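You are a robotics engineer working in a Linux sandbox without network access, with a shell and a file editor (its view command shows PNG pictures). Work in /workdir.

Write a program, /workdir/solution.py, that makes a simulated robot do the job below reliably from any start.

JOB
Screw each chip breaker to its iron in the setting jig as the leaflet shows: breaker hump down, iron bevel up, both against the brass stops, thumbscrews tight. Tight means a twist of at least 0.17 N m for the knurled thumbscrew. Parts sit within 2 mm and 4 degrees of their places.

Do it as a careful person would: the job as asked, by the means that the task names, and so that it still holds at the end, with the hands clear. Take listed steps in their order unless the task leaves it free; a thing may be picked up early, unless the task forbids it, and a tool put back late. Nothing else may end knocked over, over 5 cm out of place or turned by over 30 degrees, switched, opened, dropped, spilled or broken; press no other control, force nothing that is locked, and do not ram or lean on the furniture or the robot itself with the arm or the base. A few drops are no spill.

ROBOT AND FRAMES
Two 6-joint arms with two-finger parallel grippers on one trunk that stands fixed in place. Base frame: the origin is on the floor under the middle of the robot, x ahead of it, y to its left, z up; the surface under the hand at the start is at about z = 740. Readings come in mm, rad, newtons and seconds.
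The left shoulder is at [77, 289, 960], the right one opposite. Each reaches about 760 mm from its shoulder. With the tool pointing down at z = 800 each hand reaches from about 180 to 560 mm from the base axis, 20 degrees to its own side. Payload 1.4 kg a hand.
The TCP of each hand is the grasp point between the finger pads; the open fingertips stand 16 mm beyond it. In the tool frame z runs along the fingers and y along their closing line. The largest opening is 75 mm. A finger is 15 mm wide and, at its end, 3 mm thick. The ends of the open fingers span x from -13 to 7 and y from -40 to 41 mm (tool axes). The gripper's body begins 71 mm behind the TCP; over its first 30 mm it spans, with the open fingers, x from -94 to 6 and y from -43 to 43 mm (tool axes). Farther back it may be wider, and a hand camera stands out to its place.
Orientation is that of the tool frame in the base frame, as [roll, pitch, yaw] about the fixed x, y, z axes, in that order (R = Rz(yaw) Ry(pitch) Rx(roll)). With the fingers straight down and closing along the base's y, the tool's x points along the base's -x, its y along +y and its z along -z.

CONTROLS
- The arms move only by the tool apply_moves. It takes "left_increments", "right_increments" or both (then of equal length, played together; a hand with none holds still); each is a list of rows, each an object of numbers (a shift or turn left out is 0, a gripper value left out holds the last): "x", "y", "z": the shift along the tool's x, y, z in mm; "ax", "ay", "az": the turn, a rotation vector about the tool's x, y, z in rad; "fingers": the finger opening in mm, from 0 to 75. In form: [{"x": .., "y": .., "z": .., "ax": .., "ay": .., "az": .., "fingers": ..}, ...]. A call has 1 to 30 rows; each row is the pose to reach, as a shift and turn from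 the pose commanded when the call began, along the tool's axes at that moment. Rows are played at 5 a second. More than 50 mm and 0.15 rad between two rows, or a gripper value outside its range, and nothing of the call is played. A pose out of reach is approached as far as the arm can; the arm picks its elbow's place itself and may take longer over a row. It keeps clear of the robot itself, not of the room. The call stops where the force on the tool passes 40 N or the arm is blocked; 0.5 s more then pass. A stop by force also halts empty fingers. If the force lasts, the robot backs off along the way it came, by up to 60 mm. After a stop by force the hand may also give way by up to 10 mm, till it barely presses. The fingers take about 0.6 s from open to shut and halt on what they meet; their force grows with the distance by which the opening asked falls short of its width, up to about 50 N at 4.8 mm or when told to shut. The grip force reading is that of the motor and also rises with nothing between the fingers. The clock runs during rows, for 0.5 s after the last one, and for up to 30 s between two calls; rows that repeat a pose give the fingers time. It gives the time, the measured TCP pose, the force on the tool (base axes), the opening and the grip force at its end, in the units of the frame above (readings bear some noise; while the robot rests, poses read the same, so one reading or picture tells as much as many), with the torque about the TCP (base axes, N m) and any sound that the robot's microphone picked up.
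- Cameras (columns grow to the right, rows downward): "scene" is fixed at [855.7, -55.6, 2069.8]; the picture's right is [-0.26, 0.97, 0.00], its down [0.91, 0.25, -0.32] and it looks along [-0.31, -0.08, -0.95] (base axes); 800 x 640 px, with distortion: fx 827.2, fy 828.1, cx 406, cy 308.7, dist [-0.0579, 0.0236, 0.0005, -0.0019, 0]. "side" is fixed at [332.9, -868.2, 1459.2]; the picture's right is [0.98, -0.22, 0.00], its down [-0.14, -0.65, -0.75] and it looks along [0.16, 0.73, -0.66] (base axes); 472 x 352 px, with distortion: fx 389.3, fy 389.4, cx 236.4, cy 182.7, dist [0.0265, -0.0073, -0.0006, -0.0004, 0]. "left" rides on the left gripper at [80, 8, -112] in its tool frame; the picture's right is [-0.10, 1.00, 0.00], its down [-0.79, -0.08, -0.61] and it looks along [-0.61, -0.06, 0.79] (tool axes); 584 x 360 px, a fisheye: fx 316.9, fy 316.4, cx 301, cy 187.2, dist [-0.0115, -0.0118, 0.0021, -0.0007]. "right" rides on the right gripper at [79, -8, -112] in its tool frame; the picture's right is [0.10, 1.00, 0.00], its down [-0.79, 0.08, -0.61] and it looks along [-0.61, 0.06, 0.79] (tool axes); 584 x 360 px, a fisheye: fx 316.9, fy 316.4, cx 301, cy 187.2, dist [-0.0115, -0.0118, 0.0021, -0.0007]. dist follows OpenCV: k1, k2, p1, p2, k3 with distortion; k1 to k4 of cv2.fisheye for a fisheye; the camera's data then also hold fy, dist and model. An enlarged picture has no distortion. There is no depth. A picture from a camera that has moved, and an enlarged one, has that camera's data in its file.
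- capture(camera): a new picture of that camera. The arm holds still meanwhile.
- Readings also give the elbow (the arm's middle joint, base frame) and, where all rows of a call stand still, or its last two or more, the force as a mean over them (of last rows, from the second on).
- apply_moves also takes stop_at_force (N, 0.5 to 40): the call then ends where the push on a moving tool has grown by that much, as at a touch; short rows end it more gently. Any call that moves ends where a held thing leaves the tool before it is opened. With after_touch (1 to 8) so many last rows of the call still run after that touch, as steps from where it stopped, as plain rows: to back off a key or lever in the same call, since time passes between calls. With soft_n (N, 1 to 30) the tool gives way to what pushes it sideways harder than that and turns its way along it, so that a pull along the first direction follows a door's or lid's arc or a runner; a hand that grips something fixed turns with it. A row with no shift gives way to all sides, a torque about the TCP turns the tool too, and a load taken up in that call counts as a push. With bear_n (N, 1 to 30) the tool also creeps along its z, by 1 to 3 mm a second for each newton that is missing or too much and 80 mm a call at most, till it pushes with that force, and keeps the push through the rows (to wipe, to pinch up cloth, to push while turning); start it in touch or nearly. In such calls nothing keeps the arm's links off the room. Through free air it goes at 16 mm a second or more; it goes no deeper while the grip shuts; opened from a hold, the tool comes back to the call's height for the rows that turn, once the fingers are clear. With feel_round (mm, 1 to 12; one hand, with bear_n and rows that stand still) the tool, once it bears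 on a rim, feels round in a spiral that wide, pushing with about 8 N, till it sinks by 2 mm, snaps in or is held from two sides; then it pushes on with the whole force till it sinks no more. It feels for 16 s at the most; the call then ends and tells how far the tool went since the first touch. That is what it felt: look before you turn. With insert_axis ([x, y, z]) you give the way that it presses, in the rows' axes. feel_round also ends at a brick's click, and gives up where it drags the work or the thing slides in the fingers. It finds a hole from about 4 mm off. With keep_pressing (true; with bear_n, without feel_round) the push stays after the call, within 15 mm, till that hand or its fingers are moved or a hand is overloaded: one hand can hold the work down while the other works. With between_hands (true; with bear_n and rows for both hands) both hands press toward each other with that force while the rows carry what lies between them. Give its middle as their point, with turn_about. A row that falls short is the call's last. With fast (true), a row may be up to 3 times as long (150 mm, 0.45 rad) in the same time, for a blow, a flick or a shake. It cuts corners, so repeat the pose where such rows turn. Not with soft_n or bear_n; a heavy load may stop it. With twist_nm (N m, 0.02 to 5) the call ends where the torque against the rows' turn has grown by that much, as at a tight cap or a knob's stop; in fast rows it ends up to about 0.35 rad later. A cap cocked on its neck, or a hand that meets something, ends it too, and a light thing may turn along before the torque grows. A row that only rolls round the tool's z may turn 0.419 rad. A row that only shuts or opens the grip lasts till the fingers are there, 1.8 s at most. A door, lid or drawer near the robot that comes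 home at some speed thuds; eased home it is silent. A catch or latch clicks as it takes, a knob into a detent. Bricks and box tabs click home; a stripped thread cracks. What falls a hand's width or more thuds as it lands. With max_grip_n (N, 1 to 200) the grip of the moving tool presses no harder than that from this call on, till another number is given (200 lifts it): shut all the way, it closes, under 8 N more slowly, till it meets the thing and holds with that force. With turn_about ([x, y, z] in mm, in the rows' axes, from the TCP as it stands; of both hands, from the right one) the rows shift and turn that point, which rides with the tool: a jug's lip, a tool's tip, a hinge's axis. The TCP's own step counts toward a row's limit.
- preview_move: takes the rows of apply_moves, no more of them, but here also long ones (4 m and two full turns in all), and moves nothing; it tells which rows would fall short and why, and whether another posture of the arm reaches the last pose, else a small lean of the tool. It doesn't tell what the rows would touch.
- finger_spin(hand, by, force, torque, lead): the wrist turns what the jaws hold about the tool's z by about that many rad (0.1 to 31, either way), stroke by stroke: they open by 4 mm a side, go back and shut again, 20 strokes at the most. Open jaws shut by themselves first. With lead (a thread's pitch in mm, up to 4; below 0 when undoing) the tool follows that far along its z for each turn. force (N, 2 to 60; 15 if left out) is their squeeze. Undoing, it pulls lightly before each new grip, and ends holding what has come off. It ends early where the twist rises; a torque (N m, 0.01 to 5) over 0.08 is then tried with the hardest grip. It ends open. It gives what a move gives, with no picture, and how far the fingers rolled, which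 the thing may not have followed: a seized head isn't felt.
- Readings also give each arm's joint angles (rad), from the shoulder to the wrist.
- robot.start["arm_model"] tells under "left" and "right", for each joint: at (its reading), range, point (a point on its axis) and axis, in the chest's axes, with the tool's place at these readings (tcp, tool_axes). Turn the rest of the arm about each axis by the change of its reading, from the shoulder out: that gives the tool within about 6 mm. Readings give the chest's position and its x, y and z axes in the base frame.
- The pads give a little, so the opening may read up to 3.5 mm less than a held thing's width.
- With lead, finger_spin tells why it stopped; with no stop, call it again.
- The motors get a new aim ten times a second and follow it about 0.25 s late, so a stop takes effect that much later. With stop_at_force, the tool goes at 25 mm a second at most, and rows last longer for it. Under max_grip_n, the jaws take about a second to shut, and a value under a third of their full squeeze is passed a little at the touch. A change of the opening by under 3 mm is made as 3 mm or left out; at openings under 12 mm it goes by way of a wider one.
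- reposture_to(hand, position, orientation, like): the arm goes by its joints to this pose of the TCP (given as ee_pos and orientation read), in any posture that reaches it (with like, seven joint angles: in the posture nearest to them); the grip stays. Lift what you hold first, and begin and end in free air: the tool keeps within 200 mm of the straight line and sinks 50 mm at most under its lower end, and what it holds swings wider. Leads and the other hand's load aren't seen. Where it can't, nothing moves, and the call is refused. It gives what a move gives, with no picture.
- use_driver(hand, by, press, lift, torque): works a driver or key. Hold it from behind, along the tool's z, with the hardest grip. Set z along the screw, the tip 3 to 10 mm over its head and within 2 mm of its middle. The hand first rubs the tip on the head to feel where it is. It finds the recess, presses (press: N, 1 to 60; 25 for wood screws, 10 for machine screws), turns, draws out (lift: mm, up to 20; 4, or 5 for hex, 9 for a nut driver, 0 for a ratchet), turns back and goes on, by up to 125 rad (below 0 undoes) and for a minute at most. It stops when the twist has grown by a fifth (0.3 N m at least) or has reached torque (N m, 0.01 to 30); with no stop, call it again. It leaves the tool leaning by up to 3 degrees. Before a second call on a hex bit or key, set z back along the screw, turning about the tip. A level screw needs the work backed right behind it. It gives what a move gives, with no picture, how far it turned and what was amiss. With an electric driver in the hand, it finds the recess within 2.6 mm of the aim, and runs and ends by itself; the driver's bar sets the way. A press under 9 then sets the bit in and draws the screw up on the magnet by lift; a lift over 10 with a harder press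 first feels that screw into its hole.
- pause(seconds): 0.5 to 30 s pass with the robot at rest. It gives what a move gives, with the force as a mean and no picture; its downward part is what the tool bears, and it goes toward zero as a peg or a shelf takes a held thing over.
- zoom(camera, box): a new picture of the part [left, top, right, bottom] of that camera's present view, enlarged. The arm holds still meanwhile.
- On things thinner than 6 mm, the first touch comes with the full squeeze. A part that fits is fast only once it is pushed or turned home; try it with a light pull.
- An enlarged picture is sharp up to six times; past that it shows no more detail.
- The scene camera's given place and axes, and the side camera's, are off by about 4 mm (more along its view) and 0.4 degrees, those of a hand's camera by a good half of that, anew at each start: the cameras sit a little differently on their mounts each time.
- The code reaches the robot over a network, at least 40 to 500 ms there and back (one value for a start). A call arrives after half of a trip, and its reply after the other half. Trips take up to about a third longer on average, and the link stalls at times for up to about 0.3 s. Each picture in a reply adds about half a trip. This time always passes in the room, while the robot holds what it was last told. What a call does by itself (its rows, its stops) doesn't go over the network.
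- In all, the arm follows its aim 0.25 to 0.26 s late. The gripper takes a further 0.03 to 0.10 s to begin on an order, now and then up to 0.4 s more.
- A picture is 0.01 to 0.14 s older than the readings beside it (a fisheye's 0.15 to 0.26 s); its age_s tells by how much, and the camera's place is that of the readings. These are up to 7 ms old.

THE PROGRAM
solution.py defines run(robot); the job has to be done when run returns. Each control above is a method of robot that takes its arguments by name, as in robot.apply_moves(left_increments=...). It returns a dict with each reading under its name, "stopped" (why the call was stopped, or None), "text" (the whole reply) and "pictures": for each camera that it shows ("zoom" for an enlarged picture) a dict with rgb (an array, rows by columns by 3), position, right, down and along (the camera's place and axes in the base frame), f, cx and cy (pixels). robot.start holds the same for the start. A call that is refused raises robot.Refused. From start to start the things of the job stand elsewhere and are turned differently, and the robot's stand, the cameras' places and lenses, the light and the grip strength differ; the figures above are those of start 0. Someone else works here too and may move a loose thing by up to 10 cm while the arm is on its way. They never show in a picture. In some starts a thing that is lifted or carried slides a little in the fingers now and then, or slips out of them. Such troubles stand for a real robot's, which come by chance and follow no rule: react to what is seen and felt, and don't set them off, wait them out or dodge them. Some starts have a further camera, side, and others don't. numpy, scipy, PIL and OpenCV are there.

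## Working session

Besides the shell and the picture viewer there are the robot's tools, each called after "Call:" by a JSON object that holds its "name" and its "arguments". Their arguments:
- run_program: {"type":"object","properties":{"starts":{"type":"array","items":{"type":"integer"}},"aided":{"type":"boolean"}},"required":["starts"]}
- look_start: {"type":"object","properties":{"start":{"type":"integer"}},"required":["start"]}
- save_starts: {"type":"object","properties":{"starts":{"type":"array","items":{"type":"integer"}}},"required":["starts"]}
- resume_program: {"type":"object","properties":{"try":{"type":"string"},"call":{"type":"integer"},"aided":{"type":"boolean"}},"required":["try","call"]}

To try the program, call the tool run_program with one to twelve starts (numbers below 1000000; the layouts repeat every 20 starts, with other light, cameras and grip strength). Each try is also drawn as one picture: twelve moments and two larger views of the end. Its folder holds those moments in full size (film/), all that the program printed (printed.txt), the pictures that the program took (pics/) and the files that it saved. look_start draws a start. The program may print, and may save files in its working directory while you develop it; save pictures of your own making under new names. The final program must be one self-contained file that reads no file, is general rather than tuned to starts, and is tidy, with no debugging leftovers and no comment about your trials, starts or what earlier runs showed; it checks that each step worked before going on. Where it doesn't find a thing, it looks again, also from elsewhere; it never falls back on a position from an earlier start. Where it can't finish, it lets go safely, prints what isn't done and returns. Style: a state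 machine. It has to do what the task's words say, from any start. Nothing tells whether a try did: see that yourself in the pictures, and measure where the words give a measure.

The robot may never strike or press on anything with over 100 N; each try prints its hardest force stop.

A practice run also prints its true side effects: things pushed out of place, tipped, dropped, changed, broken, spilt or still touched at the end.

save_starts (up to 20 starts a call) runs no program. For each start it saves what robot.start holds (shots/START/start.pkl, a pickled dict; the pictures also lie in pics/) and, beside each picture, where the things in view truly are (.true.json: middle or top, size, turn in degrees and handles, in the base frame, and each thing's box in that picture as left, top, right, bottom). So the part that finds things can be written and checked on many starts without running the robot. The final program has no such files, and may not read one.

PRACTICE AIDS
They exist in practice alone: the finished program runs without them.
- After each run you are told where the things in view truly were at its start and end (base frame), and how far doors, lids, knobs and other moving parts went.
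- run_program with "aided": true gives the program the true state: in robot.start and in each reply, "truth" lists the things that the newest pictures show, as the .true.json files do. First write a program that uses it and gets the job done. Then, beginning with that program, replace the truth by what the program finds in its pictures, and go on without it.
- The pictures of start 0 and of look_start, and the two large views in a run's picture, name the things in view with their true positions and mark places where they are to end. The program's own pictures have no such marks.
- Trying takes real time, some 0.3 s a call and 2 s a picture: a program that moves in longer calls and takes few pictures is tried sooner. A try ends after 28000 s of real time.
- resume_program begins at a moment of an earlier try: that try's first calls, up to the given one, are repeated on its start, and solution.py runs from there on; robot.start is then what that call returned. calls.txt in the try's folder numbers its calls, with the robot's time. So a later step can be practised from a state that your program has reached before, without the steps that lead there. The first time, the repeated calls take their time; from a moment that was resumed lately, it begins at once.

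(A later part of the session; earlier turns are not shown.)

```bash
cd /workdir; cat src/d_arm.py
```

```text
# ----------------------------------------------------------------------------------- arms

UPPER_ARM, FOREARM, SHOULDER_OUT, WRIST_LINK = 264.0, 252.3, 20.0, 73.8
WRIST_IN_TOOL = np.array([-44.0, 0.0, -166.5])
ERROR_SPREAD = np.r_[[0.05] * 6, [0.02] * 4, [15] * 3, [0.005] * 3, [3] * 3, [0.006] * 3]
LOCAL_SPREAD = np.r_[[1.0] * 3, [0.3 * DEG] * 3]
TRAIL_RANGE = np.array([(-4, -4, -2, -0.04, -0.04, -0.04), (4, 4, 14, 0.04, 0.04, 0.04)])
GENTLE_BEND = 0.022
Posture = namedtuple("Posture", "joints margin points axes")


def posture(place, foot):
    """The joints that bring the tool to a place (base frame), and the room left to their ends."""
    tool_x, tool_y, tool_z = np.moveaxis(place[..., :3, :3], -1, 0)
    wrist = place[..., :3, :3] @ WRIST_IN_TOOL + place[..., :3, 3] - foot
    out = unit(wrist * (1, 1, 0))
    side = np.cross(Z, out)
    pitch = np.arctan2(dot(tool_z, out), -tool_z[..., 2])
    swing = np.arcsin(np.clip(dot(tool_z, side), -1, 1))
    cos, sin = np.cos(pitch)[..., None], np.sin(pitch)[..., None]
    swing_axis = out * cos + Z * sin
    roll = np.arctan2(dot(swing_axis, tool_y), -dot(swing_axis, tool_x))
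    knuckle = wrist - WRIST_LINK * (out * sin - Z * cos)
    ahead, up = dot(knuckle, out) - SHOULDER_OUT, knuckle[..., 2]
    span = np.hypot(ahead, up)
    elbow = np.arccos(np.clip((span ** 2 - UPPER_ARM ** 2 - FOREARM ** 2)
                              / (2 * UPPER_ARM * FOREARM), -1, 1))
    shoulder = np.arctan2(ahead, up) - np.arctan2(FOREARM * np.sin(elbow),
                                                  UPPER_ARM + FOREARM * np.cos(elbow))
    bend = np.pi - pitch - shoulder - elbow
    angles = [1.536 - abs(bend - 0.24), 2.059 - abs(roll), 2.7 - elbow, 1.5 - abs(swing)]
    margin = np.minimum(UPPER_ARM + FOREARM - span, 150 * np.min(angles, 0))
    root = SHOULDER_OUT * out
    middle = root + UPPER_ARM * (out * np.sin(shoulder)[..., None] + Z * np.cos(shoulder)[..., None])
    heading = np.arctan2(out[..., 1], out[..., 0])
    return Posture(np.stack([heading, shoulder, elbow, bend, swing, roll], -1), margin,
                   foot + np.stack([0 * root, root, middle, knuckle, wrist, wrist], -2),
                   np.stack([Z + 0 * out, side, side, side, swing_axis, tool_z], -2))


def joint_slopes(place, stance):
    """How the tool shifts and turns with each joint."""
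    lever = place[..., None, :3, 3] - stance.points
    return np.swapaxes(np.concatenate([np.cross(stance.axes, lever), stance.axes], -1), -1, -2)


def error_slopes(place, foot):
    """How the tool strays from its reading with joint offsets, sag, and the arm's two ends."""
    stance = posture(place, foot)
    joints = joint_slopes(place, stance)
    weight_at = place[..., :3, :3] @ (-44, 0, -100) + place[..., :3, 3]
    load = dot(np.cross(weight_at[..., None, :] - stance.points, -Z), stance.axes) / 300
    ends = np.zeros(place.shape[:-2] + (6, 12))
    ends[..., :3, 0:3] = ends[..., 3:, 3:6] = np.eye(3)
    ends[..., :3, 3:6] = np.cross((place[..., :3, 3] - foot)[..., None, :], np.eye(3))
    ends[..., :3, 6:9] = ends[..., 3:, 9:12] = place[..., :3, :3]
    return np.concatenate([joints, (joints * load[..., None, :])[..., 1:5], ends], -1)


def split_yaw(rotation, near):
    """A tool's yaw, within half a turn of near, and the rest of its turn from pointing down."""
    yaw = np.arctan2(-rotation[1, 0] - rotation[0, 1], rotation[1, 1] - rotation[0, 0])
    yaw = near + (yaw - near + np.pi) % (2 * np.pi) - np.pi
    return yaw, turn_vector(hand_axes(yaw).T @ rotation)


class Arm:
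    """One arm with its camera. Places are the true ones, in the station's frame."""

    def __init__(self, robot, name):
        start = robot.start
        self.robot, self.name = robot, name
        self.side = 1 if name == "left" else -1
        self.foot = np.add(start["chest position"],
                           np.multiply(start["arm_model"][name]["point"][0], (1, 1, 0)))
        self.station = np.eye(4)
        self.take(start)
        self.command = self.read
        self.mount, self.mount_known = inverse(self.read) @ camera_place(start["pictures"][name]), False
        self.find_mount(start["pictures"][name])
        self.wood = None
        self.error = np.zeros(len(ERROR_SPREAD) + 6)
        self.doubt = np.diag(np.r_[ERROR_SPREAD, LOCAL_SPREAD] ** 2)
        self.learnt_at = posture(self.read, self.foot).joints

    def take(self, reply):
        """Notes the readings of a reply."""
        def reading(key):
            return np.array(reply[f"{self.name}_{key}"], float)

        self.read = pose(Rotation.from_euler("xyz", reading("orientation")).as_matrix(),
                         reading("ee_pos"))
        self.opening = float(reading("grip_width"))
        self.force, self.torque = reading("force"), reading("wrist_torque")

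    def find_mount(self, picture):
        """Finds how the camera truly sits on the hand, by the outlines of the fingers."""
        view = View(picture, self.name, self.mount)
        sight = Sight(view, view.brightness, finger_edges(self.opening),
                      lambda change: inverse(moved(self.mount, change)))
        fit = search_edges(lambda _: [sight], spread_of(3.5, 3.5, 0.3, 0.3), 5)
        if fit.share > 0.7:
            self.mount, self.mount_known = moved(self.mount, fit.change), True

    def kinship(self, read):
        """How much of the last picture's local error still holds at a reading."""
        gap = posture(read, self.foot).joints - self.learnt_at
        return np.exp(-np.linalg.norm(gap, axis=-1) / 0.8)

    def stray(self, read):
        return (error_slopes(read, self.foot) @ self.error[:-6]
                + self.kinship(read)[..., None] * self.error[-6:])

    @property
    def place(self):
        return inverse(self.station) @ moved(self.read, self.stray(self.read))

    def as_read(self, place, rounds=3):
        """What the arm reads when its tool is at a place."""
        read = true = self.station @ place
        for _ in range(rounds):
            read = moved(true, -self.stray(read))
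        return read

    def leeway(self, read):
        """How far a reading is from the end of the arm's reach and from the robot's deck."""
        return np.minimum(posture(read, self.foot).margin, 2 * deck_room(read))

    def margin(self, place):
        return np.minimum(self.leeway(self.as_read(place, 1)), 2 * deck_room(self.station @ place))

    def learn(self, view):
        """Finds the view's true place by the station's edges, and the arm's error by that."""
        keep = np.r_[np.ones(len(ERROR_SPREAD)), [self.kinship(self.read) * 0.98] * 6]
        error, doubt = self.error * keep, self.doubt * np.outer(keep, keep)
        doubt[-6:, -6:] += np.diag(LOCAL_SPREAD ** 2 * (1 - keep[-6:] ** 2))
        slopes = (np.kron(np.eye(2), self.station[:3, :3].T)
                  @ np.c_[error_slopes(self.read, self.foot), np.eye(6)])
        spread = slopes @ doubt @ slopes.T
        fit = match_station(view, self.place, spread + np.diag(LOCAL_SPREAD ** 2) / 2)
        if fit.share >= 0.55 and fit.matched * fit.share ** 2 >= 15:
            gain = doubt @ slopes.T @ np.linalg.inv(spread)
            left = np.linalg.inv(np.linalg.inv(spread) + fit.information)
            self.error = error + gain @ fit.change
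            self.doubt = doubt - gain @ (spread - left) @ gain.T
            self.learnt_at = posture(self.read, self.foot).joints
            seen = self.station @ view.place @ inverse(self.mount)
            self.error[-6:] += change_between(self.station @ self.place, seen)
            if self.wood is None:
                self.wood = view.wood = view.wood_colour()
            return True
        view.place = self.place @ self.mount
        return False

    def view(self, things):
        """A picture of the hand's camera, taken once the arm has come to rest."""
        self.take(self.robot.pause(seconds=0.5))
        picture = self.robot.capture(camera=self.name)["pictures"][self.name]
        if not self.mount_known:
            self.find_mount(picture)
        own = [(hand_body(self.opening), inverse(self.mount)), (DECK, inverse(self.read @ self.mount))]
        return View(picture, self.name, self.place @ self.mount, own, things, self.wood)

    def route(self, start, goal, pace):
        """Readings along the way between two, a row apart, with a soft start and end."""
        ends = (start, goal)
        (yaw, tilt), (end_yaw, end_tilt) = (
            split_yaw(end[:3, :3], posture(end, self.foot).joints[0]) for end in ends)
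        step = goal[:3, 3] - start[:3, 3]
        angle = np.hypot(end_yaw - yaw, np.linalg.norm(end_tilt - tilt))
        count = int(np.ceil(1.4 * max(np.linalg.norm(step) / pace, angle / 0.14, 1)))
        time = np.arange(1, count + 1) / count
        part = 0.4 * time + 0.3 * (1 - np.cos(np.pi * time))
        upright = hand_axes(yaw + part * (end_yaw - yaw))
        slant, end_slant = hand_axes(yaw) @ tilt, hand_axes(end_yaw) @ end_tilt
        attitudes = (upright @ turn(tilt + np.outer(part, end_tilt - tilt)),
                     turn(slant + np.outer(part, end_slant - slant)) @ upright)
        line = start[:3, 3] + np.outer(part, step)
        inward = unit((self.foot - line) * (1, 1, 0)) * np.sin(np.pi * part)[:, None]
        needed = min(8, *(self.leeway(end) - 1 for end in ends))
        routes = [pose(axes, line + bulge * inward) for bulge in (0, 10, 20, 40, -20, -40, 70)
                  for axes in attitudes if abs(bulge) <= 3 * count]
        route = max(routes, key=lambda route: min(self.leeway(route).min(), needed))
        return self.eased(np.r_[[start], route], max(GENTLE_BEND, pace / 250))

    def rows_needed(self, path, bend):
        """For each step of a path: the rows that keep shoulder, elbow and wrist to a bend a row."""
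        joints = posture(path, self.foot).joints[:, 1:4]
        return np.maximum(abs(np.diff(joints, axis=0)).max(1) / bend, 1)

    def eased(self, path, bend):
        """A path, less its start, slowed where the joints would be too quick to keep to it."""
        rows = np.r_[0, np.cumsum(self.rows_needed(path, bend))]
        times = np.interp(np.linspace(0, rows[-1], round(rows[-1]) + 1)[1:], rows, range(len(path)))
        steps = np.minimum(np.int32(times), len(path) - 2)
        return np.array([moved(path[step], (time - step) * change_between(*path[step:step + 2]))
                         for step, time in zip(steps, times)])

    def play(self, commands, fingers=None, **options):
        """Sends the tool through some commanded poses; tells why it was stopped, if so."""
        steps = []
        for last, command in zip([self.command] + commands, commands):
            change = change_between(last, command)
            count = int(max(np.divide(apart(last, command), (48, 0.148)))) + 1
            steps += [moved(last, change * (index + 1) / count) for index in range(count)]
        for first in range(0, len(steps), 30):
            some = np.array(steps[first:first + 30])
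            rows = [dict(zip(("x", "y", "z", "ax", "ay", "az"), row))
                    for row in change_between(np.eye(4), inverse(self.command) @ some).tolist()]
            if fingers is not None:
                rows[0]["fingers"] = float(fingers)
            reply = self.robot.apply_moves(**{f"{self.name}_increments": rows}, **options)
            self.take(reply)
            strayed = np.dot(apart(self.read, some[-1]), (1, 100)) > 8 and "out of reach" in reply["text"]
            self.command = self.read if reply["stopped"] or strayed else some[-1]
            if reply["stopped"] or strayed:
                return reply["stopped"] or "out of reach"
        return None

    def follow(self, readings, fingers=None):
        """Leads the tool through some readings, allowing for how far it trails its command."""
        trail = change_between(self.read, self.command).clip(*TRAIL_RANGE)
        commands = list(moved(readings, trail))
        return self.play(commands + commands[-1:], fingers)

    def trace(self, places):
        """Leads the tool gently along some places, bearing on what it holds as it does at the first."""
        path = self.as_read(places)
        lead = change_between(path[0], self.command)
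        return self.play(list(moved(self.eased(path, GENTLE_BEND), lead)))

    def go_read(self, goals, fingers=None, pace=35.0):
        if self.leeway(np.array(goals)).min() < 0:
            raise Trouble(f"the {self.name} arm can't reach that far")
        routes = [self.route(start, goal, pace) for start, goal in zip([self.read] + goals, goals)]
        stopped = self.follow(np.concatenate(routes), fingers)
        if stopped:
            raise Trouble(f"the {self.name} arm didn't get there: {stopped}")

    def go(self, *places, fingers=None, pace=35.0):
        self.go_read([self.as_read(place) for place in places], fingers, pace)

    def settle(self, place, within=0.7, tries=3):
        """Takes out what the soft joints leave between the tool and a place."""
        for _ in range(tries):
            miss = change_between(self.read, self.as_read(place))
            if np.linalg.norm(miss * (1, 1, 1, 80, 80, 80)) < within:
                break
            self.play([moved(self.command, 0.6 * miss)] * 2)

    def bear(self, depth):
        """Lowers the command, so that the soft joints press the tool on what it holds."""
        self.play(list(shift(z=-depth * np.array([0.5, 1, 1])) @ self.command))

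    def grip(self, opening, force=200):
        self.play([self.command] * 4, opening, max_grip_n=force)

    def raised(self, place, height):
        """A place lifted to a height, and drawn in as far as the arm's reach then asks."""
        inward = unit((carry(inverse(self.station), self.foot) - place[:3, 3]) * (1, 1, 0))
        places = pose(position=np.outer((0, 5, 10, 20, 30, 45, 60, -15, -30), inward)
                      + max(height - place[2, 3], 0) * Z) @ place
        return places[np.minimum(self.margin(places), 6).argmax()]

    @property
    def parking(self):
        """The reading at which the arm is out of the way and out of the scene camera's view."""
        return pose(hand_axes(45 * DEG * self.side), (240, 470 * self.side, 1000))
```

```bash
cd /workdir; cat src/e_bench.py; cat src/c_things.py
```

```text
# ---------------------------------------------------------------- the bench and the plans

HOVER, WRIST_LAG, STROKE_STEP = 30.0, 20.0, 6 * DEG
Move = namedtuple("Move", "cost thing arm hand goal how opening")
Stroke = namedtuple("Stroke", "cost arm lean yaw sweep")


def clearance(places, points, ground):
    """From 0 to 3: how far the hand's points stay off the station and the things on it."""
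    spots = carry(places, points)
    heights = spots[..., 2] - np.clip(0.12 * (8 - points[:, 2]), 0, 8)
    grade = sum((heights >= ground.at(spots, reach) - 0.1).all(-1) for reach in (1, 3, 5))
    return grade * (LEAFLET.room(carry(places, OPEN_HAND)).min(-1) > 8)


def effort(arm, hands, points, ground):
    """What it costs to have the hand at each of some places: little with room and reach to spare."""
    cost = np.full(hands.shape[:-2], np.inf)
    fit = (hands[..., 2, 2] < -0.66) & (abs(hands[..., 2, 1]) < 0.55)
    fit[fit] = posture(arm.station @ hands[fit], arm.foot).margin > -25
    if fit.any():
        cost[fit] = np.array([np.inf, 2.0, 0.5, 0])[clearance(hands[fit], points, ground)]
        fit = np.isfinite(cost)
    if fit.any():
        margin = np.minimum(arm.margin(hands[fit]), arm.margin(shift(z=HOVER) @ hands[fit]) + 4)
        cost[fit] += (np.where(margin < 8, np.inf, np.interp(margin, (8, 16, 35), (2, 0.6, 0)))
                      + 15 * hands[fit][:, 2, 1] ** 2 + 12 * (1 + hands[fit][:, 2, 2]) ** 2)
    return cost


def turning(head, yaws, lean):
    """The hand on an upright screw's head at a point, its fingertips just above the head's underside."""
    return pose(position=head) @ gripping(yaws, lean, (4.1 - 6 * np.sin(lean)) / np.cos(lean))


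class Bench:
    """What is known of the table, and the ways to look at it and to move over it."""

    def __init__(self, robot):
        self.robot, self.station, self.scene = robot, None, None
        self.arms = [Arm(robot, name) for name in ("left", "right")]
        self.breakers, self.irons = ([Plate(bay, is_iron) for bay in BAYS] for is_iron in (False, True))
        self.screws = [Screw() for _ in BAYS]
        self.things = self.irons[::-1] + self.breakers[::-1] + self.screws
        self.held = self.in_hand = None
        self.chance = np.random.default_rng(1)

    def ground(self, but=None):
        """The relief of the station and of the things known to lie on it."""
        skins = [carry(thing.place, thing.skin) for thing in self.things
                 if thing.place is not None and thing not in (but, self.held)]
        return STATION_RELIEF.with_points(np.concatenate(skins)) if skins else STATION_RELIEF

    def hole(self, bay):
        """The place of a screw that stands on the first turn of the thread in a bay's breaker."""
        breaker = self.breakers[BAYS.index(bay)]
        middle = carry(breaker.seat, (breaker.front - Plate.HOLE_BACK) * X)
        return shift(*middle[:2], Screw.TIGHT_HEIGHT + Screw.TURNS * Screw.PITCH)

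    # moving

    def way(self, arm, goal, fingers):
        """The two ends of the lowest clear crossing to over a place, if there is one."""
        points = hand_points(arm.opening, max(arm.opening, fingers or 0))
        if self.held:
            points = np.r_[points, carry(self.in_hand, self.held.skin[::40])]
        ground, start = self.ground(), arm.place
        for height in min(start[2, 3], goal[2, 3]) + np.array([0, 10, 20, 35, 55, 80, 110, 150, 200]):
            first, last = arm.raised(start, height), arm.raised(goal, height)
            route = arm.route(arm.as_read(first), arm.as_read(last), 25.0)
            spots = carry(inverse(arm.station) @ moved(route, arm.stray(route)), points)
            spare = 6 + np.minimum(0.08 * np.linalg.norm(route[:, :3, 3] - arm.read[:3, 3], axis=1), 14)
            if ((spots[..., 2] - ground.at(spots, 10)).min(1) > spare).all() and (
                    LEAFLET.room(spots).min() > 3
                    and arm.leeway(route).min() > min(0, arm.leeway(arm.read))):
                return first, last
        return None

    def travel(self, arm, goal, fingers=None):
        """Up, across and down to a place, with the other arm out of the way."""
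        for other in self.arms:
            if other is not arm:
                self.park(other)
        way = self.way(arm, goal, fingers)
        if not way and not self.held:
            self.park(arm)
            way = self.way(arm, goal, fingers)
        if not way:
            raise Trouble(f"no clear way for the {arm.name} arm")
        first, last = way
        if apart(arm.place, first)[0] > 4:
            arm.go(first, pace=25)
        arm.go(last, fingers=fingers)
        if apart(last, goal)[0] > 1:
            arm.go(goal, pace=20)

    def park(self, arm):
        if apart(arm.read, arm.parking)[0] > 40:
            if self.station is not None and arm.place[2, 3] < 150:
                arm.go(arm.raised(arm.place, 170), pace=25)
            arm.go_read([arm.parking], fingers=60)

    # looking

    def look(self, arm):
        """A picture of a hand's camera, which also tells where that hand truly is."""
        if self.held:
            self.held.place = arm.place @ self.in_hand
        view = arm.view(self.things)
        view.matched = arm.learn(view)
        if self.held:
            self.held.place = arm.place @ self.in_hand
        return view

    def viewpoint(self, arm, spot, gap):
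        """A place of the hand from which its camera sees a spot and the jig, a new one each time."""
        yaw, lean, gaps = grid_of(np.arange(-180, 180, 15) * DEG, np.array([-10, 5, 20, 32, 42]) * DEG,
                                  (gap, gap - 30, gap + 40))
        hands, points = pose(hand_axes(yaw, lean), spot) @ shift(z=-gaps), hand_points(60, 60)
        marks = carry(inverse(hands @ arm.mount), STATION_EDGES[0][::25])
        share = (abs(marks[..., :2]) < marks[..., 2:] * (1.1, 0.55)).all(-1).mean(1)
        target, ground, lowest = carry(self.station, spot - 30 * X), self.ground(), carry(hands, points)
        blocked = DECK.hit(target, (self.station @ hands @ arm.mount)[:, :3, 3] - target)[0] < 1
        blocked |= (lowest[..., 2] - ground.at(lowest, 10)).min(1) < 25
        cost = (effort(arm, hands, points, ground) - 2 * np.sqrt(share) + abs(gaps - gap) / 60
                + 1.2 * self.chance.random(len(hands)) + np.where(blocked, np.inf, 0))
        return cost.min() + (apart(arm.read, arm.parking)[0] < 40), arm, hands[cost.argmin()]

    def tour(self, spots, arms=None, gap=110.0):
        """Views of the hands' cameras at those of some spots that one can be pointed at."""
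        for spot in spots:
            cost, arm, hand = min((self.viewpoint(arm, spot, gap) for arm in arms or self.arms),
                                  key=lambda option: option[0])
            if np.isfinite(cost):
                self.travel(arm, hand)
                yield self.look(arm)

    def overview(self):
        """A picture of the scene camera with both arms parked. The first finds the station."""
        for arm in self.arms:
            self.park(arm)
        picture = self.robot.capture(camera="scene")["pictures"]["scene"]
        camera, pivot = camera_place(picture), pose(position=STATION_MIDDLE)
        if self.scene is None:
            views = [View(picture, "scene", inverse(guess) @ camera) for guess in station_guesses(picture)]
            fits = [match_station(view, pivot, spread_of(4, 8, 0.6, 1.2)) for view in views]
            fit, view = max(zip(fits, views), key=lambda each: each[0].matched)
            if fit.share < 0.3:
                raise Trouble("the setting jig isn't to be seen")
            station = camera @ inverse(view.place)
            self.station = pose(turn_about(Z, turn_vector(station[:3, :3])[2]),
                                (*station[:2, 3], TABLE_HEIGHT))
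            for arm in self.arms:
                arm.station = self.station
            self.scene = (view.place @ inverse(camera), view.wood_colour())
        return View(picture, "scene", self.scene[0] @ camera, (), self.things, self.scene[1])

    def enlarged(self, view, spot, radius):
        """A closer look at a part of a view that is still the camera's present one."""
        picture = self.robot.zoom(camera=view.camera, box=view.box_round(spot, radius))["pictures"]["zoom"]
        swing = pose(camera_place(view.lens)[:3, :3].T @ camera_place(picture)[:3, :3])
        own = [(body, inverse(swing) @ place) for body, place in view.own]
        return View(picture, view.camera, view.place @ swing, own, self.things, view.wood)

    def sighting(self, thing, view, near=None):
        """The best match of a lying thing in a view: near a place, or else anywhere."""
        ground, best = self.ground(but=thing), Sighting(None, 0.0)
        if isinstance(thing, Plate):
            return thing.sighting(view, ground, near)
        holes = [self.hole(iron.bay) for iron in self.irons if iron.seated]
        for place in [pose(position=spot) for spot in thing.spots(view, ground)] if near is None else [near]:
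            if best.rating < FOUND and view.frames(place[:3, 3]):
                best = thing.sighting(self.enlarged(view, place[:3, 3], 30), ground, place, holes)
        return best

    def notice(self, view, things):
        """Looks in a view for those of some things whose place isn't known."""
        for thing in things:
            for near in (None,) if thing.last_place is None else (thing.last_place, None):
                if thing.place is None and view.wood is not None:
                    sighting = self.sighting(thing, view, near)
                    if sighting.rating > FOUND:
                        thing.place = sighting.place

    # planning

    def efforts(self, thing, place, ground):
        """The cost of each arm's every way to hold the thing at a place, and the hand's places."""
        hands, points = place @ thing.holds, hand_points(thing.width, thing.opening)
        costs = np.stack([effort(arm, hands, points, ground) for arm in self.arms])
        return costs.min(2), hands[np.arange(len(hands)), costs.argmin(2)]

    def next_move(self, thing, goals, wavering=0.0):
        """The first move of the best plan that brings a thing to one of some goals."""
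        ground = self.ground(but=thing)
        places = [thing.place] + list(goals)
        costs, hands = zip(*(self.efforts(thing, place, ground) for place in places))
        own = thing.hold_costs + wavering * self.chance.random(costs[0].shape)
        costs, shifts = np.array(costs), []
        if (costs[0] + costs[1:] + own).min() > 3:
            shifts = (self.drags if isinstance(thing, Plate) else self.pinches)(thing, ground)
            places += thing.rests(ground) + [move.goal for move in shifts]
            costs = np.r_[costs, np.reshape([self.efforts(thing, place, ground)[0]
                                             for place in places[len(costs):]], (-1, *own.shape))]
        to_go = np.full(len(places), np.inf)
        for _ in range(3):
            to_go[1:1 + len(goals)] = 0
            ends = costs + to_go[:, None, None] + own
            ends[len(places) - len(shifts):] = np.inf
            to_go = 3 + (costs + ends.min(0)).min((1, 2))
        totals = costs[0] + ends[1:]
        goal, arm, way = np.unravel_index(totals.argmin(), totals.shape)
        moves = [Move(totals.min(), thing, self.arms[arm], hands[0][arm, way], places[goal + 1],
                      "grasp", thing.opening)]
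        moves += [move._replace(cost=move.cost + rest - 3)
                  for move, rest in zip(shifts, to_go[len(places) - len(shifts):])]
        return min(moves, key=lambda move: move.cost)

    @staticmethod
    def adjusted(move, planned):
        """The move with its hand carried along to where the thing has now been seen."""
        thing = move.thing
        change = change_between(planned, thing.place)
        if isinstance(thing, Screw):
            change[3:] = np.cross(planned[:3, 2], thing.place[:3, 2])
        return move._replace(hand=moved(planned, change) @ inverse(planned) @ move.hand)

    def drags(self, plate, ground):
        """Moves that draw a plate toward the robot under the fingertips, over what it lies on."""
        aside, yaw, lean = grid_of((-12, 0, 12), np.arange(-45, 46, 15) * DEG,
                                   np.array([10, 20, 28, 35, 42]) * DEG)
        spots = carry(plate.place, np.outer(aside, Y))
        hands = pose(hand_axes(yaw, lean), spots + Z) @ shift(x=-7.0, z=-FINGERTIP)
        points, moves = hand_points(30, 30), []
        for arm in self.arms:
            start = effort(arm, hands, points, ground) + yaw ** 2 + abs(aside) / 40
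            for distance in np.arange(15, 200, 15):
                goal = shift(x=-distance) @ plate.place
                firm = plate.lies_firmly(goal[None].copy(), ground)[0]
                if not firm or ground.at(carry(goal, plate.dots), 8).max() > goal[2, 3] - 1.5:
                    break
                cost = start + effort(arm, shift(x=-distance - WRIST_LAG) @ hands, points, ground) / 2
                if np.isfinite(cost.min()) and distance >= 30:
                    moves.append(Move(1 + cost.min() / 2 + distance / 200, plate, arm,
                                      hands[cost.argmin()], goal, "drag", 30))
        return moves

    def pinches(self, screw, ground):
        """Moves that take a screw out of a tight spot, held any way round, to a free one."""
        yaw, lean, rise, aside, off = grid_of(
            np.arange(-180, 180, 15) * DEG, np.arange(-20, 41, 10) * DEG, (4, 7, 10), (-4, 0, 4), (-3, 0, 3))
        corners = carry(screw.place, screw.corners)
        foot = np.r_[(corners.min(0) + corners.max(0))[:2] / 2, corners[:, 2].min()]
        hands = pose(position=foot + np.outer(rise, Z)) @ gripping(yaw, lean, 0) @ shift(aside, off)
        moves = []
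        for arm, opening in product(self.arms, (30, 37)):
            cost = (effort(arm, hands, hand_points(screw.width, opening), ground)
                    + rise / 4 + abs(aside) / 5 + (abs(off) + 3) / (opening - 27))
            cost += 0.5 * self.chance.random(len(hands))
            moves += [Move(5 + cost.min(), screw, arm, hands[cost.argmin()],
                           pose(position=spot - foot) @ screw.place, "pinch", opening)
                      for spot in screw.free_spots(ground) if np.isfinite(cost.min())]
        return moves

    def best_stroke(self, screw, wavering=0.0):
        """The arm, lean and sweep of the hand with which a screw in the jig is best turned."""
        ground, options = self.ground(but=screw), [Stroke(np.inf, None, 0, 0, 0)]
        head = np.r_[screw.place[:2, 3], Screw.TIGHT_HEIGHT]
        points = hand_points(screw.width, screw.opening)
        for arm, lean in product(self.arms, np.array([12, 20, 27, 33, 38, 43]) * DEG):
            heading = posture(self.station @ turning(head, 0, lean), arm.foot).joints[0]
            yaws = heading + np.arange(18, -19, -1) * STROKE_STEP
< truncated lines 274-403 >
...5, 8), (7, 0.5, 0)))[keep]

    def outlines(self, view, place):
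        eye = carry(inverse(place), view.place[:3, 3])
        bevel_hidden = self.is_iron and eye[2] < (self.front - 6 - eye[0]) / 2
        return [(view.steel, self.rims[int(bevel_hidden)])]

    def resting(self, place, ground):
        """Where the plate comes to lie when it is let down at a place."""
        level = pose(turn_about(Z, np.arctan2(place[1, 0], place[0, 0])), place[:3, 3] * (1, 1, 0))
        hump = np.maximum(3 - abs(self.dots[:, 0] - self.front + 10) / 3, 0) * (not self.is_iron)
        under = self.dots + np.outer(ground.at(carry(level, self.dots), -2) + hump, Z)
        planes = ConvexHull(np.r_[under, [-100 * Z]]).equations
        planes = planes[planes[:, 2] > 0.3]
        plane = planes[np.argmin(-planes[:, 3] / planes[:, 2])]
        return level @ pose(turn(np.cross(Z, plane[:3])), (self.THICKNESS - plane[3] / plane[2]) * Z)

    def guesses(self, view, ground):
        """Places where the view shows steel of about the plate's shape."""
        step, height, middle = 2.0, 19.0, int(self.front / 2) + 7
        grid = level_grid((-450, 120), (-500, 500), height, step)
        points = grid.reshape(-1, 3)
        seen = view.frames(points) & (points[:, 0] > TABLE_EDGE_X) & (points[:, 0] < 60)
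        below = [each for each in view.things if self.is_iron and each.seated and each.bay is self.bay]
        seen[seen] = view.clear(points[seen], [self, *below], beyond=True)
        steel = np.float32(np.clip(view.plan(view.steel, grid) / 15, -1, 1) * seen.reshape(len(grid), -1))
        inside = np.zeros((2 * middle + 1,) * 2, np.float32)
        inside[tuple(np.int32(np.round(self.skin[:, :2] / step + middle)).T)] = 1
        around = cv2.dilate(inside, np.ones((5, 5))) - inside
        pattern, found = inside / inside.sum() - around / around.sum(), []
        for degrees in range(0, 360, 3):
            turned = cv2.warpAffine(pattern, cv2.getRotationMatrix2D((middle, middle), degrees, 1),
                                    pattern.shape)
            _, score, _, (column, row) = cv2.minMaxLoc(cv2.matchTemplate(steel, turned, cv2.TM_CCORR))
            found.append((score, pose(turn_about(Z, degrees * DEG), grid[row + middle, column + middle])))
        places, eye = [], view.place[:3, 3]
        for score, place in sorted(found, key=lambda each: -each[0]):
            if score > 0.8 and all(np.dot(apart(place, other), (1, 60)) > 25 for other in places):
                places.append(place)
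        for place in places[:3]:
            ray = place[:3, 3] - eye
            rise = self.resting(place, ground)[2, 3] - height
            yield self.resting(pose(position=ray * rise / ray[2]) @ place, ground)

    def sighting(self, view, ground, near=None):
        """The best match of the lying plate in a view: near a place, or else anywhere."""
        guesses = self.guesses(view, ground) if near is None else [self.resting(near, ground)]
        best = Sighting(None, 0.0)
        for guess in guesses:
            place, rating = self.measure(view, guess, spread_of(3, 0.3, 0.3, 2))
            resting = self.resting(place, ground)
            rating -= max(0, abs(place[2, 3] - resting[2, 3]) - 4) / 15
            if rating > best.rating and not self.is_mistaken(view, resting):
                best = Sighting(place, rating)
        return best

    def is_mistaken(self, view, place):
        """Whether a plate of another width matches the view at a place plainly better."""
        kin = [each for each in view.things if isinstance(each, Plate) and each.is_iron == self.is_iron]
        shares = {each: each.fit(view, place, spread_of(3, 0.3, 0.2, 2)).share for each in kin}
        return max(shares.values()) > max(shares[self] + 0.1, PLAIN)

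    def lies_firmly(self, places, ground):
        """Lets level places down on the station; tells which are then borne all round."""
        points = carry(places, self.dots)
        tops = ground.at(points, 4).max(1)
        borne = abs(STATION_RELIEF.at(points) - tops[:, None]) < 0.3
        quarters = [(borne & (self.dots[:, :2] * signs > 7).all(1)).any(1)
                    for signs in product((1, -1), (1, -1))]
        places[:, 2, 3] = tops + self.THICKNESS
        return np.all(quarters, 0) & (points[..., 0].min(1) > TABLE_EDGE_X - 30)

    def rests(self, ground):
        """Raised places where the plate may be laid down for a new hold."""
        found = []
        for yaw in np.arange(8) * np.pi / 4:
            x, y = grid_of(np.arange(-270, -20, 15), np.arange(-280, 270, 15))
            places = shift(x, y) @ pose(turn_about(Z, yaw))
            for place in places[self.lies_firmly(places, ground) & (places[:, 2, 3] > JIG_TOP + 4)]:
                if place[2, 3] < 40 and all(np.dot(apart(place, other), (1, 60)) > 40 for other in found):
                    found.append(place)
        return found


class Screw(Thing):
    """A thumbscrew. Its frame lies in the middle of its head, z pointing away from the shank."""

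    RADIUS, HALF_HEAD, SHANK_RADIUS, TIP, GRIP_FORCE = 11.25, 5.0, 3.8, 12.3, 30
    PITCH, TURNS, TIGHT_HEIGHT, TIGHT_TWIST = 1.0, 3.0, 35.0, 0.24
    FEWEST_TURNS, MOST_TURNS = 3.95, 4.8
    STEADY_TILTS = np.array([0, 45, 90, 180]) * DEG
    name, width, opening = "thumbscrew", 2 * RADIUS, 35.0
    bay, turns, twists, tight = None, 0.0, (), False

    def __init__(self):
        def rings(radius, heights):
            return np.concatenate([arc(z * Z, radius, step=0.7).points for z in heights])

        ends = (self.HALF_HEAD, -self.HALF_HEAD)
        self.body = Body([prism(arc(0 * Z, self.RADIUS + 0.6, step=6).points[:, :2], 2, *ends[::-1]),
                          box(-4, 4, -4, 4, -self.TIP, -self.HALF_HEAD)])
        self.corners = np.r_[rings(self.RADIUS, ends)[::7], rings(self.SHANK_RADIUS, [-self.TIP])[::4]]
        self.skin = np.concatenate([rings(self.RADIUS, np.arange(-5, 5, 0.7)),
                                    rings(self.SHANK_RADIUS, np.arange(-self.TIP, -5, 0.7))]
                                   + [rings(radius, ends) for radius in np.arange(0.5, 11, 0.7)])
        self.lines, self.parts = self.outline()
        lean, depth = grid_of(np.arange(-135, 180, 7.5) * DEG, (5.0, 3.0, 1.5))
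        self.holds = gripping(np.arange(36) * 10 * DEG, lean[:, None], depth[:, None])
        self.hold_costs = np.interp(depth, (1.5, 3, 5), (1, 0.3, 0))

    def picked_up(self):
        super().picked_up()
        self.bay, self.turns, self.twists = None, 0.0, ()

    def turned(self, angle, twist):
        """Notes a stroke, and the twist that was read at its end."""
        self.turns += angle / (2 * np.pi)
        self.twists += (twist,)

    @property
    def stands_twist(self):
        """Whether, well past its seat, the last strokes met the twist asked for and some more.

        What the first strokes read is the friction of the arm's own joints.
        """
        return (self.turns > self.FEWEST_TURNS
                and np.median(self.twists[-3:]) - np.median(self.twists[:8]) > self.TIGHT_TWIST)

    @staticmethod
    def attitudes(*kinds):
        """Some ways for a screw to lie, each kind given as a tilt and its number of directions."""
        return np.concatenate([turn_about(Z, np.arange(count) * 2 * np.pi / count)
                               @ turn_about(Y, degrees * DEG) for degrees, count in kinds])

    def resting_heights(self, places, ground):
        points = carry(places, self.corners)
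        return places[..., 2, 3] + (ground.at(points, -3) - points[..., 2]).max(-1)

    def outline(self):
        """The lines seen of a screw from its +x side and above, each with the brass on its left."""
        def half(radius, z, first, count=14):
            angles = (first + np.linspace(0, 180, count + 1)) * DEG
            return np.stack([radius * np.cos(angles), radius * np.sin(angles), z + 0 * angles], -1)

        def flank(radius, top, bottom):
            arch = half(radius, bottom, -90, int(radius * 1.3))
            return np.r_[np.linspace(arch[0] + (top - bottom) * Z, arch[0], 4, endpoint=False), arch,
                         np.linspace(arch[-1], arch[-1] + (top - bottom) * Z, 5)[1:]]

        top, bottom = self.HALF_HEAD, 0.6 - self.HALF_HEAD
        lines = (half(self.RADIUS, top, 90), flank(self.RADIUS, top, bottom), half(self.RADIUS, top, -90),
                  flank(self.SHANK_RADIUS, bottom, -self.TIP))
        return (np.concatenate([np.stack([line[:-1], line[1:]]) for line in lines], 1),
                np.concatenate([[index] * (len(line) - 1) for index, line in enumerate(lines)]))

    def evidence(self, portrait, places, width):
        """How well a portrait bears out each place: in mm of outline, and as a share of it."""
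        middle, axis = places[:, :3, 3], places[:, :3, 2]
        sight = unit(portrait.eye - middle)
        rise = dot(axis, sight)[:, None]
        up, slant = axis * np.sign(rise), np.sqrt(np.maximum(1 - rise ** 2, 0))
        across = unit(np.cross(up, sight))
        crease, shank = self.parts == 2, self.parts == 3
        lines = self.lines[:, None] * np.where(shank, np.sign(rise), 1)[..., None]
        starts, ends = middle[:, None] + lines @ np.stack([np.cross(across, up), across, up], 1)
        brass, colour, length = portrait.steps(starts, ends, width)
        x, y, z = self.lines.mean(0).T
        on_head = shank & (np.hypot(x - (self.HALF_HEAD + z) * slant / (abs(rise) + 1e-6), y) < self.RADIUS)
        length *= ~(on_head & (rise > 0)) * np.where(crease, np.minimum(x * slant / 3, 1), 1)
        colour = colour / (colour + 12)
        seen = np.where(crease | on_head, colour, 0.75 * brass / (abs(brass) + 8) + 0.35 * colour)
        return (length * (seen - 0.4)).sum(1), (length * seen).sum(1) / np.maximum(length.sum(1), 35)

    def best_place(self, portrait, places, spread, doubt):
        """Breeds places from the likeliest so far, by ever smaller changes drawn from a spread."""
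        chance, root = np.random.default_rng(0), np.linalg.cholesky(spread)
        for step, width in enumerate((1.5, 1.0, 1.0, 0.6, 0.6, 0.45, 0.45, 0.45)):
            scores = self.evidence(portrait, places, width)[0] - doubt(places)
            best = places[np.argsort(-scores)[:25]]
            changes = 0.8 * 0.7 ** step * chance.normal(size=(250, 6)) @ root.T
            places = np.r_[best, moved(np.repeat(best, 10, 0), changes)]
        return Sighting(best[0], self.evidence(portrait, best[:1], 0.45)[1][0])

    def measure(self, view, start, spread):
        """The screw's place by its outline, where the start is known to within a spread."""
        def doubt(places):
            changes = change_between(start, places)
            return 0.5 * dot(changes @ np.linalg.inv(spread), changes)

        changes = np.random.default_rng(0).normal(size=(600, 6)) @ np.linalg.cholesky(spread).T
        return self.best_place(Portrait(view, start[:3, 3], self), moved(start, changes), spread, doubt)

    def spots(self, view, ground):
        """Where patches of brass of about a screw's size lie that aren't accounted for."""
        mask = cv2.morphologyEx(np.uint8(blurred(view.brass, 1.0) > 22), cv2.MORPH_OPEN, np.ones((3, 3)))
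        _, _, stats, middles = cv2.connectedComponentsWithStats(mask)
        eye = view.place[:3, 3]
        known = [each.place[:3, 3] for each in view.things
                 if isinstance(each, Screw) and each is not self and each.place is not None]
        for area, middle in zip(stats[1:, cv2.CC_STAT_AREA], middles[1:]):
            ray = view.ray(middle)
            line = eye + np.outer((np.arange(55.0, 3, -1) - eye[2]) / min(ray[2], -0.1), ray)
            spot = line[np.argmax(line[:, 2] <= ground.at(line, -3) + 12)]
            area = area * (np.linalg.norm(spot - eye) / view.lens["f"]) ** 2
            if (80 < area < 1400 and TABLE_EDGE_X < spot[0] < 60 and abs(spot[1]) < NEIGHBOURS_Y
                    and STATION.stuff[STATION.hit(eye, ray[None])[1][0]] != BRASS
                    and all(np.linalg.norm(line - each, axis=1).min() > 12 for each in known)):
                yield spot

    def sighting(self, view, ground, near, holes=()):
        """The best match of the screw near a place: lying in any way, or standing in a hole."""
        on_flat = np.ptp(ground.at(near[:3, 3] + arc(0 * Z, self.RADIUS).points)) < 2

        def doubt(places):
            tilts = np.arccos(places[:, 2, 2].clip(-1, 1))
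            odd = abs(tilts[:, None] - self.STEADY_TILTS).min(1) / (2.5 * DEG)
            afloat = places[:, 2, 3] - self.resting_heights(places, ground)
            return (1.5 if on_flat else 0.6) * np.log(1 + odd ** 2) + 1.5 * np.log(1 + afloat ** 2)

        portrait = Portrait(view, near[:3, 3], self)
        spots = near[:3, 3] + level_grid((-8, 9), (-8, 9), 0.0, 2.0).reshape(-1, 3) @ portrait.axes
        attitudes = np.r_[self.attitudes((0, 1), (22, 8), (45, 16), (90, 16), (180, 1)), near[None, :3, :3]]
        places = pose(attitudes[:, None], spots).reshape(-1, 4, 4)
        rays = places[:, :3, 3] - portrait.eye
        rise = self.resting_heights(places, ground) - places[:, 2, 3]
        places[:, :3, 3] += rays * (rise / rays[:, 2])[:, None]
        kinds = np.digitize(places[:, 2, 2], (0.8, 0.99))
        along = np.r_[3 * portrait.axes[2], 0, 0, 0]
        spread = spread_of(1.2, 1.0, 5, 10) + np.outer(along, along)
        lying = [self.best_place(portrait, places[kinds == kind], spread, doubt) for kind in range(3)]
        standing = [self.measure(view, shift(z=-1.5) @ hole, spread_of(1, 1.5, 3, 1))
                    for hole in holes if apart(hole, near)[0] < 12]
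        places = np.array([each.place for each in lying + standing])
        doubts = np.r_[doubt(places[:3]), [-1.0] * len(standing)]
        return (lying + standing)[np.argmax(self.evidence(portrait, places, 0.45)[0] - doubts)]

    @staticmethod
    def free_spots(ground):
        """A few spots, well apart, where the ground is level all round."""
        spots = level_grid((-300, -130), (-270, 181), 0.0, 10.0).reshape(-1, 3)
        spots[:, 2] = ground.at(spots)
        spots = spots[ground.at(spots, 28) - ground.at(spots, -28) < 1]
        wishes = np.array([(-270, 120, 0), (-270, -130, 0), (-190, 160, 0), (-190, -170, 0), (-150, -265, 0)])
        return spots[np.unique(np.linalg.norm(spots - wishes[:, None], axis=2).argmin(1))]

    def rests(self, ground):
        """Free places where the screw may be set down for a new hold; from 105 it drops on its rim."""
        found = [pose(position=hole + self.TIP * Z) for hole in HOLDER_HOLES
                 if ground.at(hole, 25) < HOLDER_TOP + 1]
        for spot in self.free_spots(ground):
            places = pose(self.attitudes((0, 1), (45, 4), (90, 4), (105, 4)), spot)
            places[:, 2, 3] = self.resting_heights(places, ground)
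            found += list(places)
        return found
```

```bash
cd /workdir; cat dev/ed.py; cat dev/build; cat dev/harness.py; cat dev/sm; cat dev/lg
```

```text
def sub(f,a,b):
    f='/workdir/src/'+f+('' if f.endswith('.py') else '.py'); s=open(f).read(); assert s.count(a)==1,(f,a,s.count(a)); open(f,'w').write(s.replace(a,b))
def between(f,a,b,new):
    f='/workdir/src/'+f+('' if f.endswith('.py') else '.py'); s=open(f).read(); i=s.index(a); j=s.index(b,i); open(f,'w').write(s[:i]+new+s[j:])
#!/bin/bash
# build: single file;  build dev: stub
cd /workdir
if [ "$1" = dev ]; then cp dev/stub.py solution.py; else cat src/[a-z]_*.py > solution.py; python3 -m py_compile solution.py; python3 -m pyflakes solution.py 2>/dev/null; rm -rf __pycache__; wc -l solution.py; fi
import os; os.environ['OMP_NUM_THREADS']=os.environ['OPENBLAS_NUM_THREADS']='1'
import lib,pickle,copy,traceback,sys,time,io
from lib import *
cv2.setNumThreads(1)
class Rec2:
    def __init__(s,robot):
        s._r=robot; s.start=robot.start; s.Refused=robot.Refused; s.n=0; s.f=open('rec.pkl','wb'); s.t=open('log.txt','w'); s.truth=robot.start.get('truth') or []; s.t0=time.time(); s.time=0; s.seen={}
    def put(s,kind,data): pickle.dump((s.n,kind,data),s.f); s.f.flush()
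    def say(s,*a): print(f'[{s.n} {s.time:.0f}]',*a,file=s.t,flush=True)
    def __getattr__(s,name):
        def call(**k):
            r=getattr(s._r,name)(**k); s.n+=1; s.time=r.get('time_s',s.time)
            if r.get('truth'): s.truth=r['truth']
            if r.get('stopped'): s.say('STOPPED',r['stopped'][:90])
            for l in r['text'].split('\n'):
                if 'out of reach' in l or l and not l.startswith(('left','right','time_s','chest','taken','stopped','stops so','truth')) and 'f, cx and cy' not in l: s.say('TEXT',l[:160])
            for c,p in (r.get('pictures') or {}).items(): p['n']=s.n; os.makedirs('im',exist_ok=True); cv2.imwrite(f'im/{s.n:03d}.png',p['rgb'][...,::-1],[cv2.IMWRITE_PNG_COMPRESSION,1])
            s.put('call',(name,k,{a:b for a,b in r.items() if a not in('pictures','text')})); return r
        return call
def f3(p):
    return '(%.1f %.1f %.1f'%tuple(p[:3,3])+' y%.1f t%.1f@%.0f)'%(np.arctan2(p[1,0],p[0,0])/DEG,np.arccos(np.clip(p[2,2],-1,1))/DEG,np.arctan2(p[1,2],p[0,2])/DEG)
def fh(p):
    return '(%.0f %.0f %.0f'%tuple(p[:3,3])+' yaw%.0f lean%.0f cant%.0f)'%(np.arctan2(-p[0,1],p[1,1])/DEG,np.arcsin(-p[2,0])/DEG,np.arcsin(p[2,1])/DEG)
def tname(t): return t.name.replace('chip breaker','B').replace('iron','I').replace('thumb','')
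def meta(v): return dict(lens={k:x for k,x in v.lens.items() if k!='rgb'},place=v.place,hand=(getattr(v,'opening',36),v.own[0][1],v.own[1][1]) if v.own else None,wood=v.wood,things=[t.place for t in v.things])
def main(robot,s0=None,resume=None,patch=None):
    R=Rec2(robot); J0=None
    cwd=os.getcwd(); 
    try: s0=int(cwd.split('start')[-1].split('_')[0]) if s0 is None else s0
    except Exception: pass
    if resume:
        R.start=shot(s0%20); job=Job(R); snap=[(n,d) for n,k,d in load('/workdir/runs/'+resume[0]) if k=='snap' and n==resume[1]][-1][1]; R.n=resume[1]
        restore(job,snap); first=snap['state']
    else: job=Job(R); first=None
    B=job.bench; J0=Jof(s0)
    for a in B.arms: R.say('MOUNT',a.name,a.mount_known,a.mount[:3,3].round(1))
    lib.print=lambda *a: R.say('PRINT',*a)
    def tru(t,p):
        c=[x for x in R.truth if x['name'].replace('plane ','').replace('knurled ','')==t.name]
        if not c or p is None: return ''
        x=min(c,key=lambda x:np.linalg.norm(x['centre']-J0-p[:3,3])); q=x['centre']-J0
        return 'true(%.0f %.0f %.0f y%.0f t%s top%.0f)'%(*q,x['yaw']+180,x.get('tilt'),x['foot_top_z'][1]-740)
    def wrap(cls,name,after):
        f=getattr(cls,name)
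        def g(self,*a,**k):
            r=f(self,*a,**k); after(self,r,*a,**k); return r
        setattr(cls,name,g)
    depth=[0]
    def aft_meas(t,r,view,start,spread):
        if sys._getframe(2).f_code.co_name!='sighting':
            c=change_between(start,r.place); R.say('  measure',tname(t),f3(r.place),'r%.2f'%r.rating,'d',c[:3].round(1),(c[3:]/DEG).round(1),tru(t,r.place)); R.put('measure',dict(view=meta(view),thing=B.things.index(t),start=start,spread=spread,result=tuple(r)))
    wrap(Thing,'measure',aft_meas); wrap(Screw,'measure',aft_meas)
    def aft_sight(t,r,view,ground,near=None,*more):
        R.say('  sighting',tname(t),'near' if near is not None else 'any',r.place is not None and f3(r.place),'r%.2f'%r.rating,tru(t,r.place)); R.put('sighting',dict(view=meta(view),thing=B.things.index(t),near=near,result=tuple(r)))
    wrap(Plate,'sighting',aft_sight); wrap(Screw,'sighting',aft_sight)
    def aft_view(a,v,*x): v.opening=a.opening
    wrap(Arm,'view',aft_view)
    wrap(Bench,'enlarged',lambda b,v,v0,*x: setattr(v,'opening',getattr(v0,'opening',36)))
    ms=lib.match_station; last=[None]
    def ms2(*a,**k): last[0]=ms(*a,**k); return last[0]
    lib.match_station=ms2
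    ln=Arm.learn
    def learn(a,v):
        b=a.place; m=meta(v); st={k:copy.deepcopy(x) for k,x in a.__dict__.items() if k!='robot'}; ok=ln(a,v); c=change_between(b,a.place); R.say('  learn',a.name[0],'ok' if ok else 'FAIL',last[0].matched,'%.2f'%last[0].share,c[:3].round(1),(c[3:]/DEG).round(1),fh(a.place)); R.put('learn',dict(view=m,arm=st,ok=ok,place=v.place)); return ok
    Arm.learn=learn
    def aft_grip(a,r,o,*x,**k):
        if o==0: R.say('  grip %.1f'%a.opening)
    wrap(Arm,'grip',aft_grip)
    def aft_follow(a,r,reads,**k):
        if True: R.say('  stroke %.2f'%job.screw.turns,fh(a.place),'T',a.torque.round(2),'F',a.force.round(0),tru(job.screw,job.screw.place))
    wrap(Arm,'trace',aft_follow)
    for name in STATES:
        def mk(name,f):
            def g(self):
                m=self.move; t=time.process_time()
                if name in('choose','reach_screw','carry','set_down','grasp'): R.put('snap',snapshot(job,name))
                if name!='turn_screw': R.say(name.upper(),*((tname(m.thing),m.arm.name[0],'c%.1f'%m.cost,fh(m.hand),'->',f3(m.goal),m.how) if name in('approach','grasp','drag','pinch') else ()))
                try: return f(self)
                except (Trouble,R.Refused) as e: R.say('TROUBLE',name,str(e)[:200]); raise
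            g.__name__=name; setattr(Job,name,g)
        mk(name,getattr(Job,name))
    if first: job.get_bearings=getattr(job,first)
    if patch: patch(job,R)
    try: job.run()
    except Exception as e: R.say("CRASH",traceback.format_exc()); print("CRASH",repr(e)[:200])
    print('troubles',job.troubles,'moves',job.moves,'seated',sum(p.seated for p in B.things[:6]),'tight',sum(s.tight for s in B.screws),'t %.0f'%R.time)
    R.say('END troubles',job.troubles,'moves',job.moves,'tight',sum(s.tight for s in B.screws),'real %.0f cpu %.0f'%(time.time()-R.t0,time.process_time()))
STATES=[n for n in('get_bearings','choose','search','approach','drag','grasp','carry','set_down','reach_screw','turn_screw','leave_screw','check_jig','recover','give_up','pinch','turn_over') if hasattr(Job,n)]
class P(pickle.Pickler):
    def persistent_id(s,o): return s.ids.get(id(o))
class U(pickle.Unpickler):
    def persistent_load(s,k): return s.objs[k]
def objs(job): B=job.bench; return [job,job.robot,B,*B.arms,*B.things,*BAYS,B.breakers,B.irons,B.screws,B.things,B.arms]
def snapshot(job,state):
    O=objs(job); f=io.BytesIO(); p=P(f); p.ids={id(o):i+1 for i,o in enumerate(O)}
    skip=('lines','parts','holds','skin','dots','rims','body','hulls','corners','hold_costs','seat','get_bearings')
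    p.dump([{k:v for k,v in o.__dict__.items() if k not in skip and not callable(v)} if hasattr(o,'__dict__') and o is not job.robot else None for o in O]); return dict(state=state,data=f.getvalue())
def restore(job,snap):
    O=objs(job); u=U(io.BytesIO(snap['data'])); u.objs={i+1:o for i,o in enumerate(O)}
    for o,d in zip(O,u.load()):
        if d: o.__dict__.update(d)
def rebuild(run,m,things):
    L=dict(m['lens']); L['rgb']=cv2.imread(f"/workdir/runs/{run}/im/{L['n']:03d}.png")[...,::-1]
    for t,p in zip(things,m['things']): t.place=p
    return View(L,'x',m['place'],[(hand_body(m['hand'][0]),m['hand'][1])]+[(DECK,x) for x in m['hand'][2:]] if m['hand'] else (),things,m['wood'])
def new_things():
    return [Plate(b,True) for b in BAYS][::-1]+[Plate(b,False) for b in BAYS][::-1]+[Screw() for _ in BAYS]
#!/usr/bin/env python3
import sys,glob,re
for pre in sys.argv[1:]:
  for d in sorted(glob.glob('/workdir/runs/'+pre+'*')):
    try: L=open(d+'/log.txt').read().split('\n')
    except Exception: print(d,'no log'); continue
    o=[]; fails=0; k=0
    for l in L:
        m=re.match(r'\[(\d+) (\d+)\] (.*)',l)
        if not m: continue
        n,t,x=m.groups(); w=x.split()
        if w[0] in('GRASP','DRAG','PINCH'):
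            nm=w[1][0]+w[2] if w[1]!='screw' else 'S'; o.append(f"{n}:{w[0][0] if w[0]!='GRASP' else ''}{nm}{w[3 if nm!='S' else 2]}")
        elif w[0]=='REACH_SCREW': o.append(f'{n}:T')
        elif w[0]=='SEARCH': o.append(f'{n}:search')
        elif w[0]=='TROUBLE':
            k+=1
            if k<7: o.append(f"[{n} {' '.join(w[1:])[:75]}]")
        elif w[0]=='STOPPED' and 'torque' not in x: o.append(f'<{n} {x[8:40]}>')
        elif w[0] in('END','CRASH'): o.append(f'{x} t={t}')
        elif 'FAIL' in x: fails+=1
    print(d.split('/')[-1],' '.join(o if len(o)<45 else o[:40]+['...']+o[-2:]),'learnfail',fails)
#!/bin/bash
# lg RUN FROM TO [pattern-to-drop]
awk -v a=$2 -v b=$3 '{n=substr($1,2)+0; if(n>=a&&n<=b)print}' /workdir/runs/$1*/log.txt | grep -v "${4:-learn . ok\|CHOOSE$}" | cut -c1-${W:-165}
```

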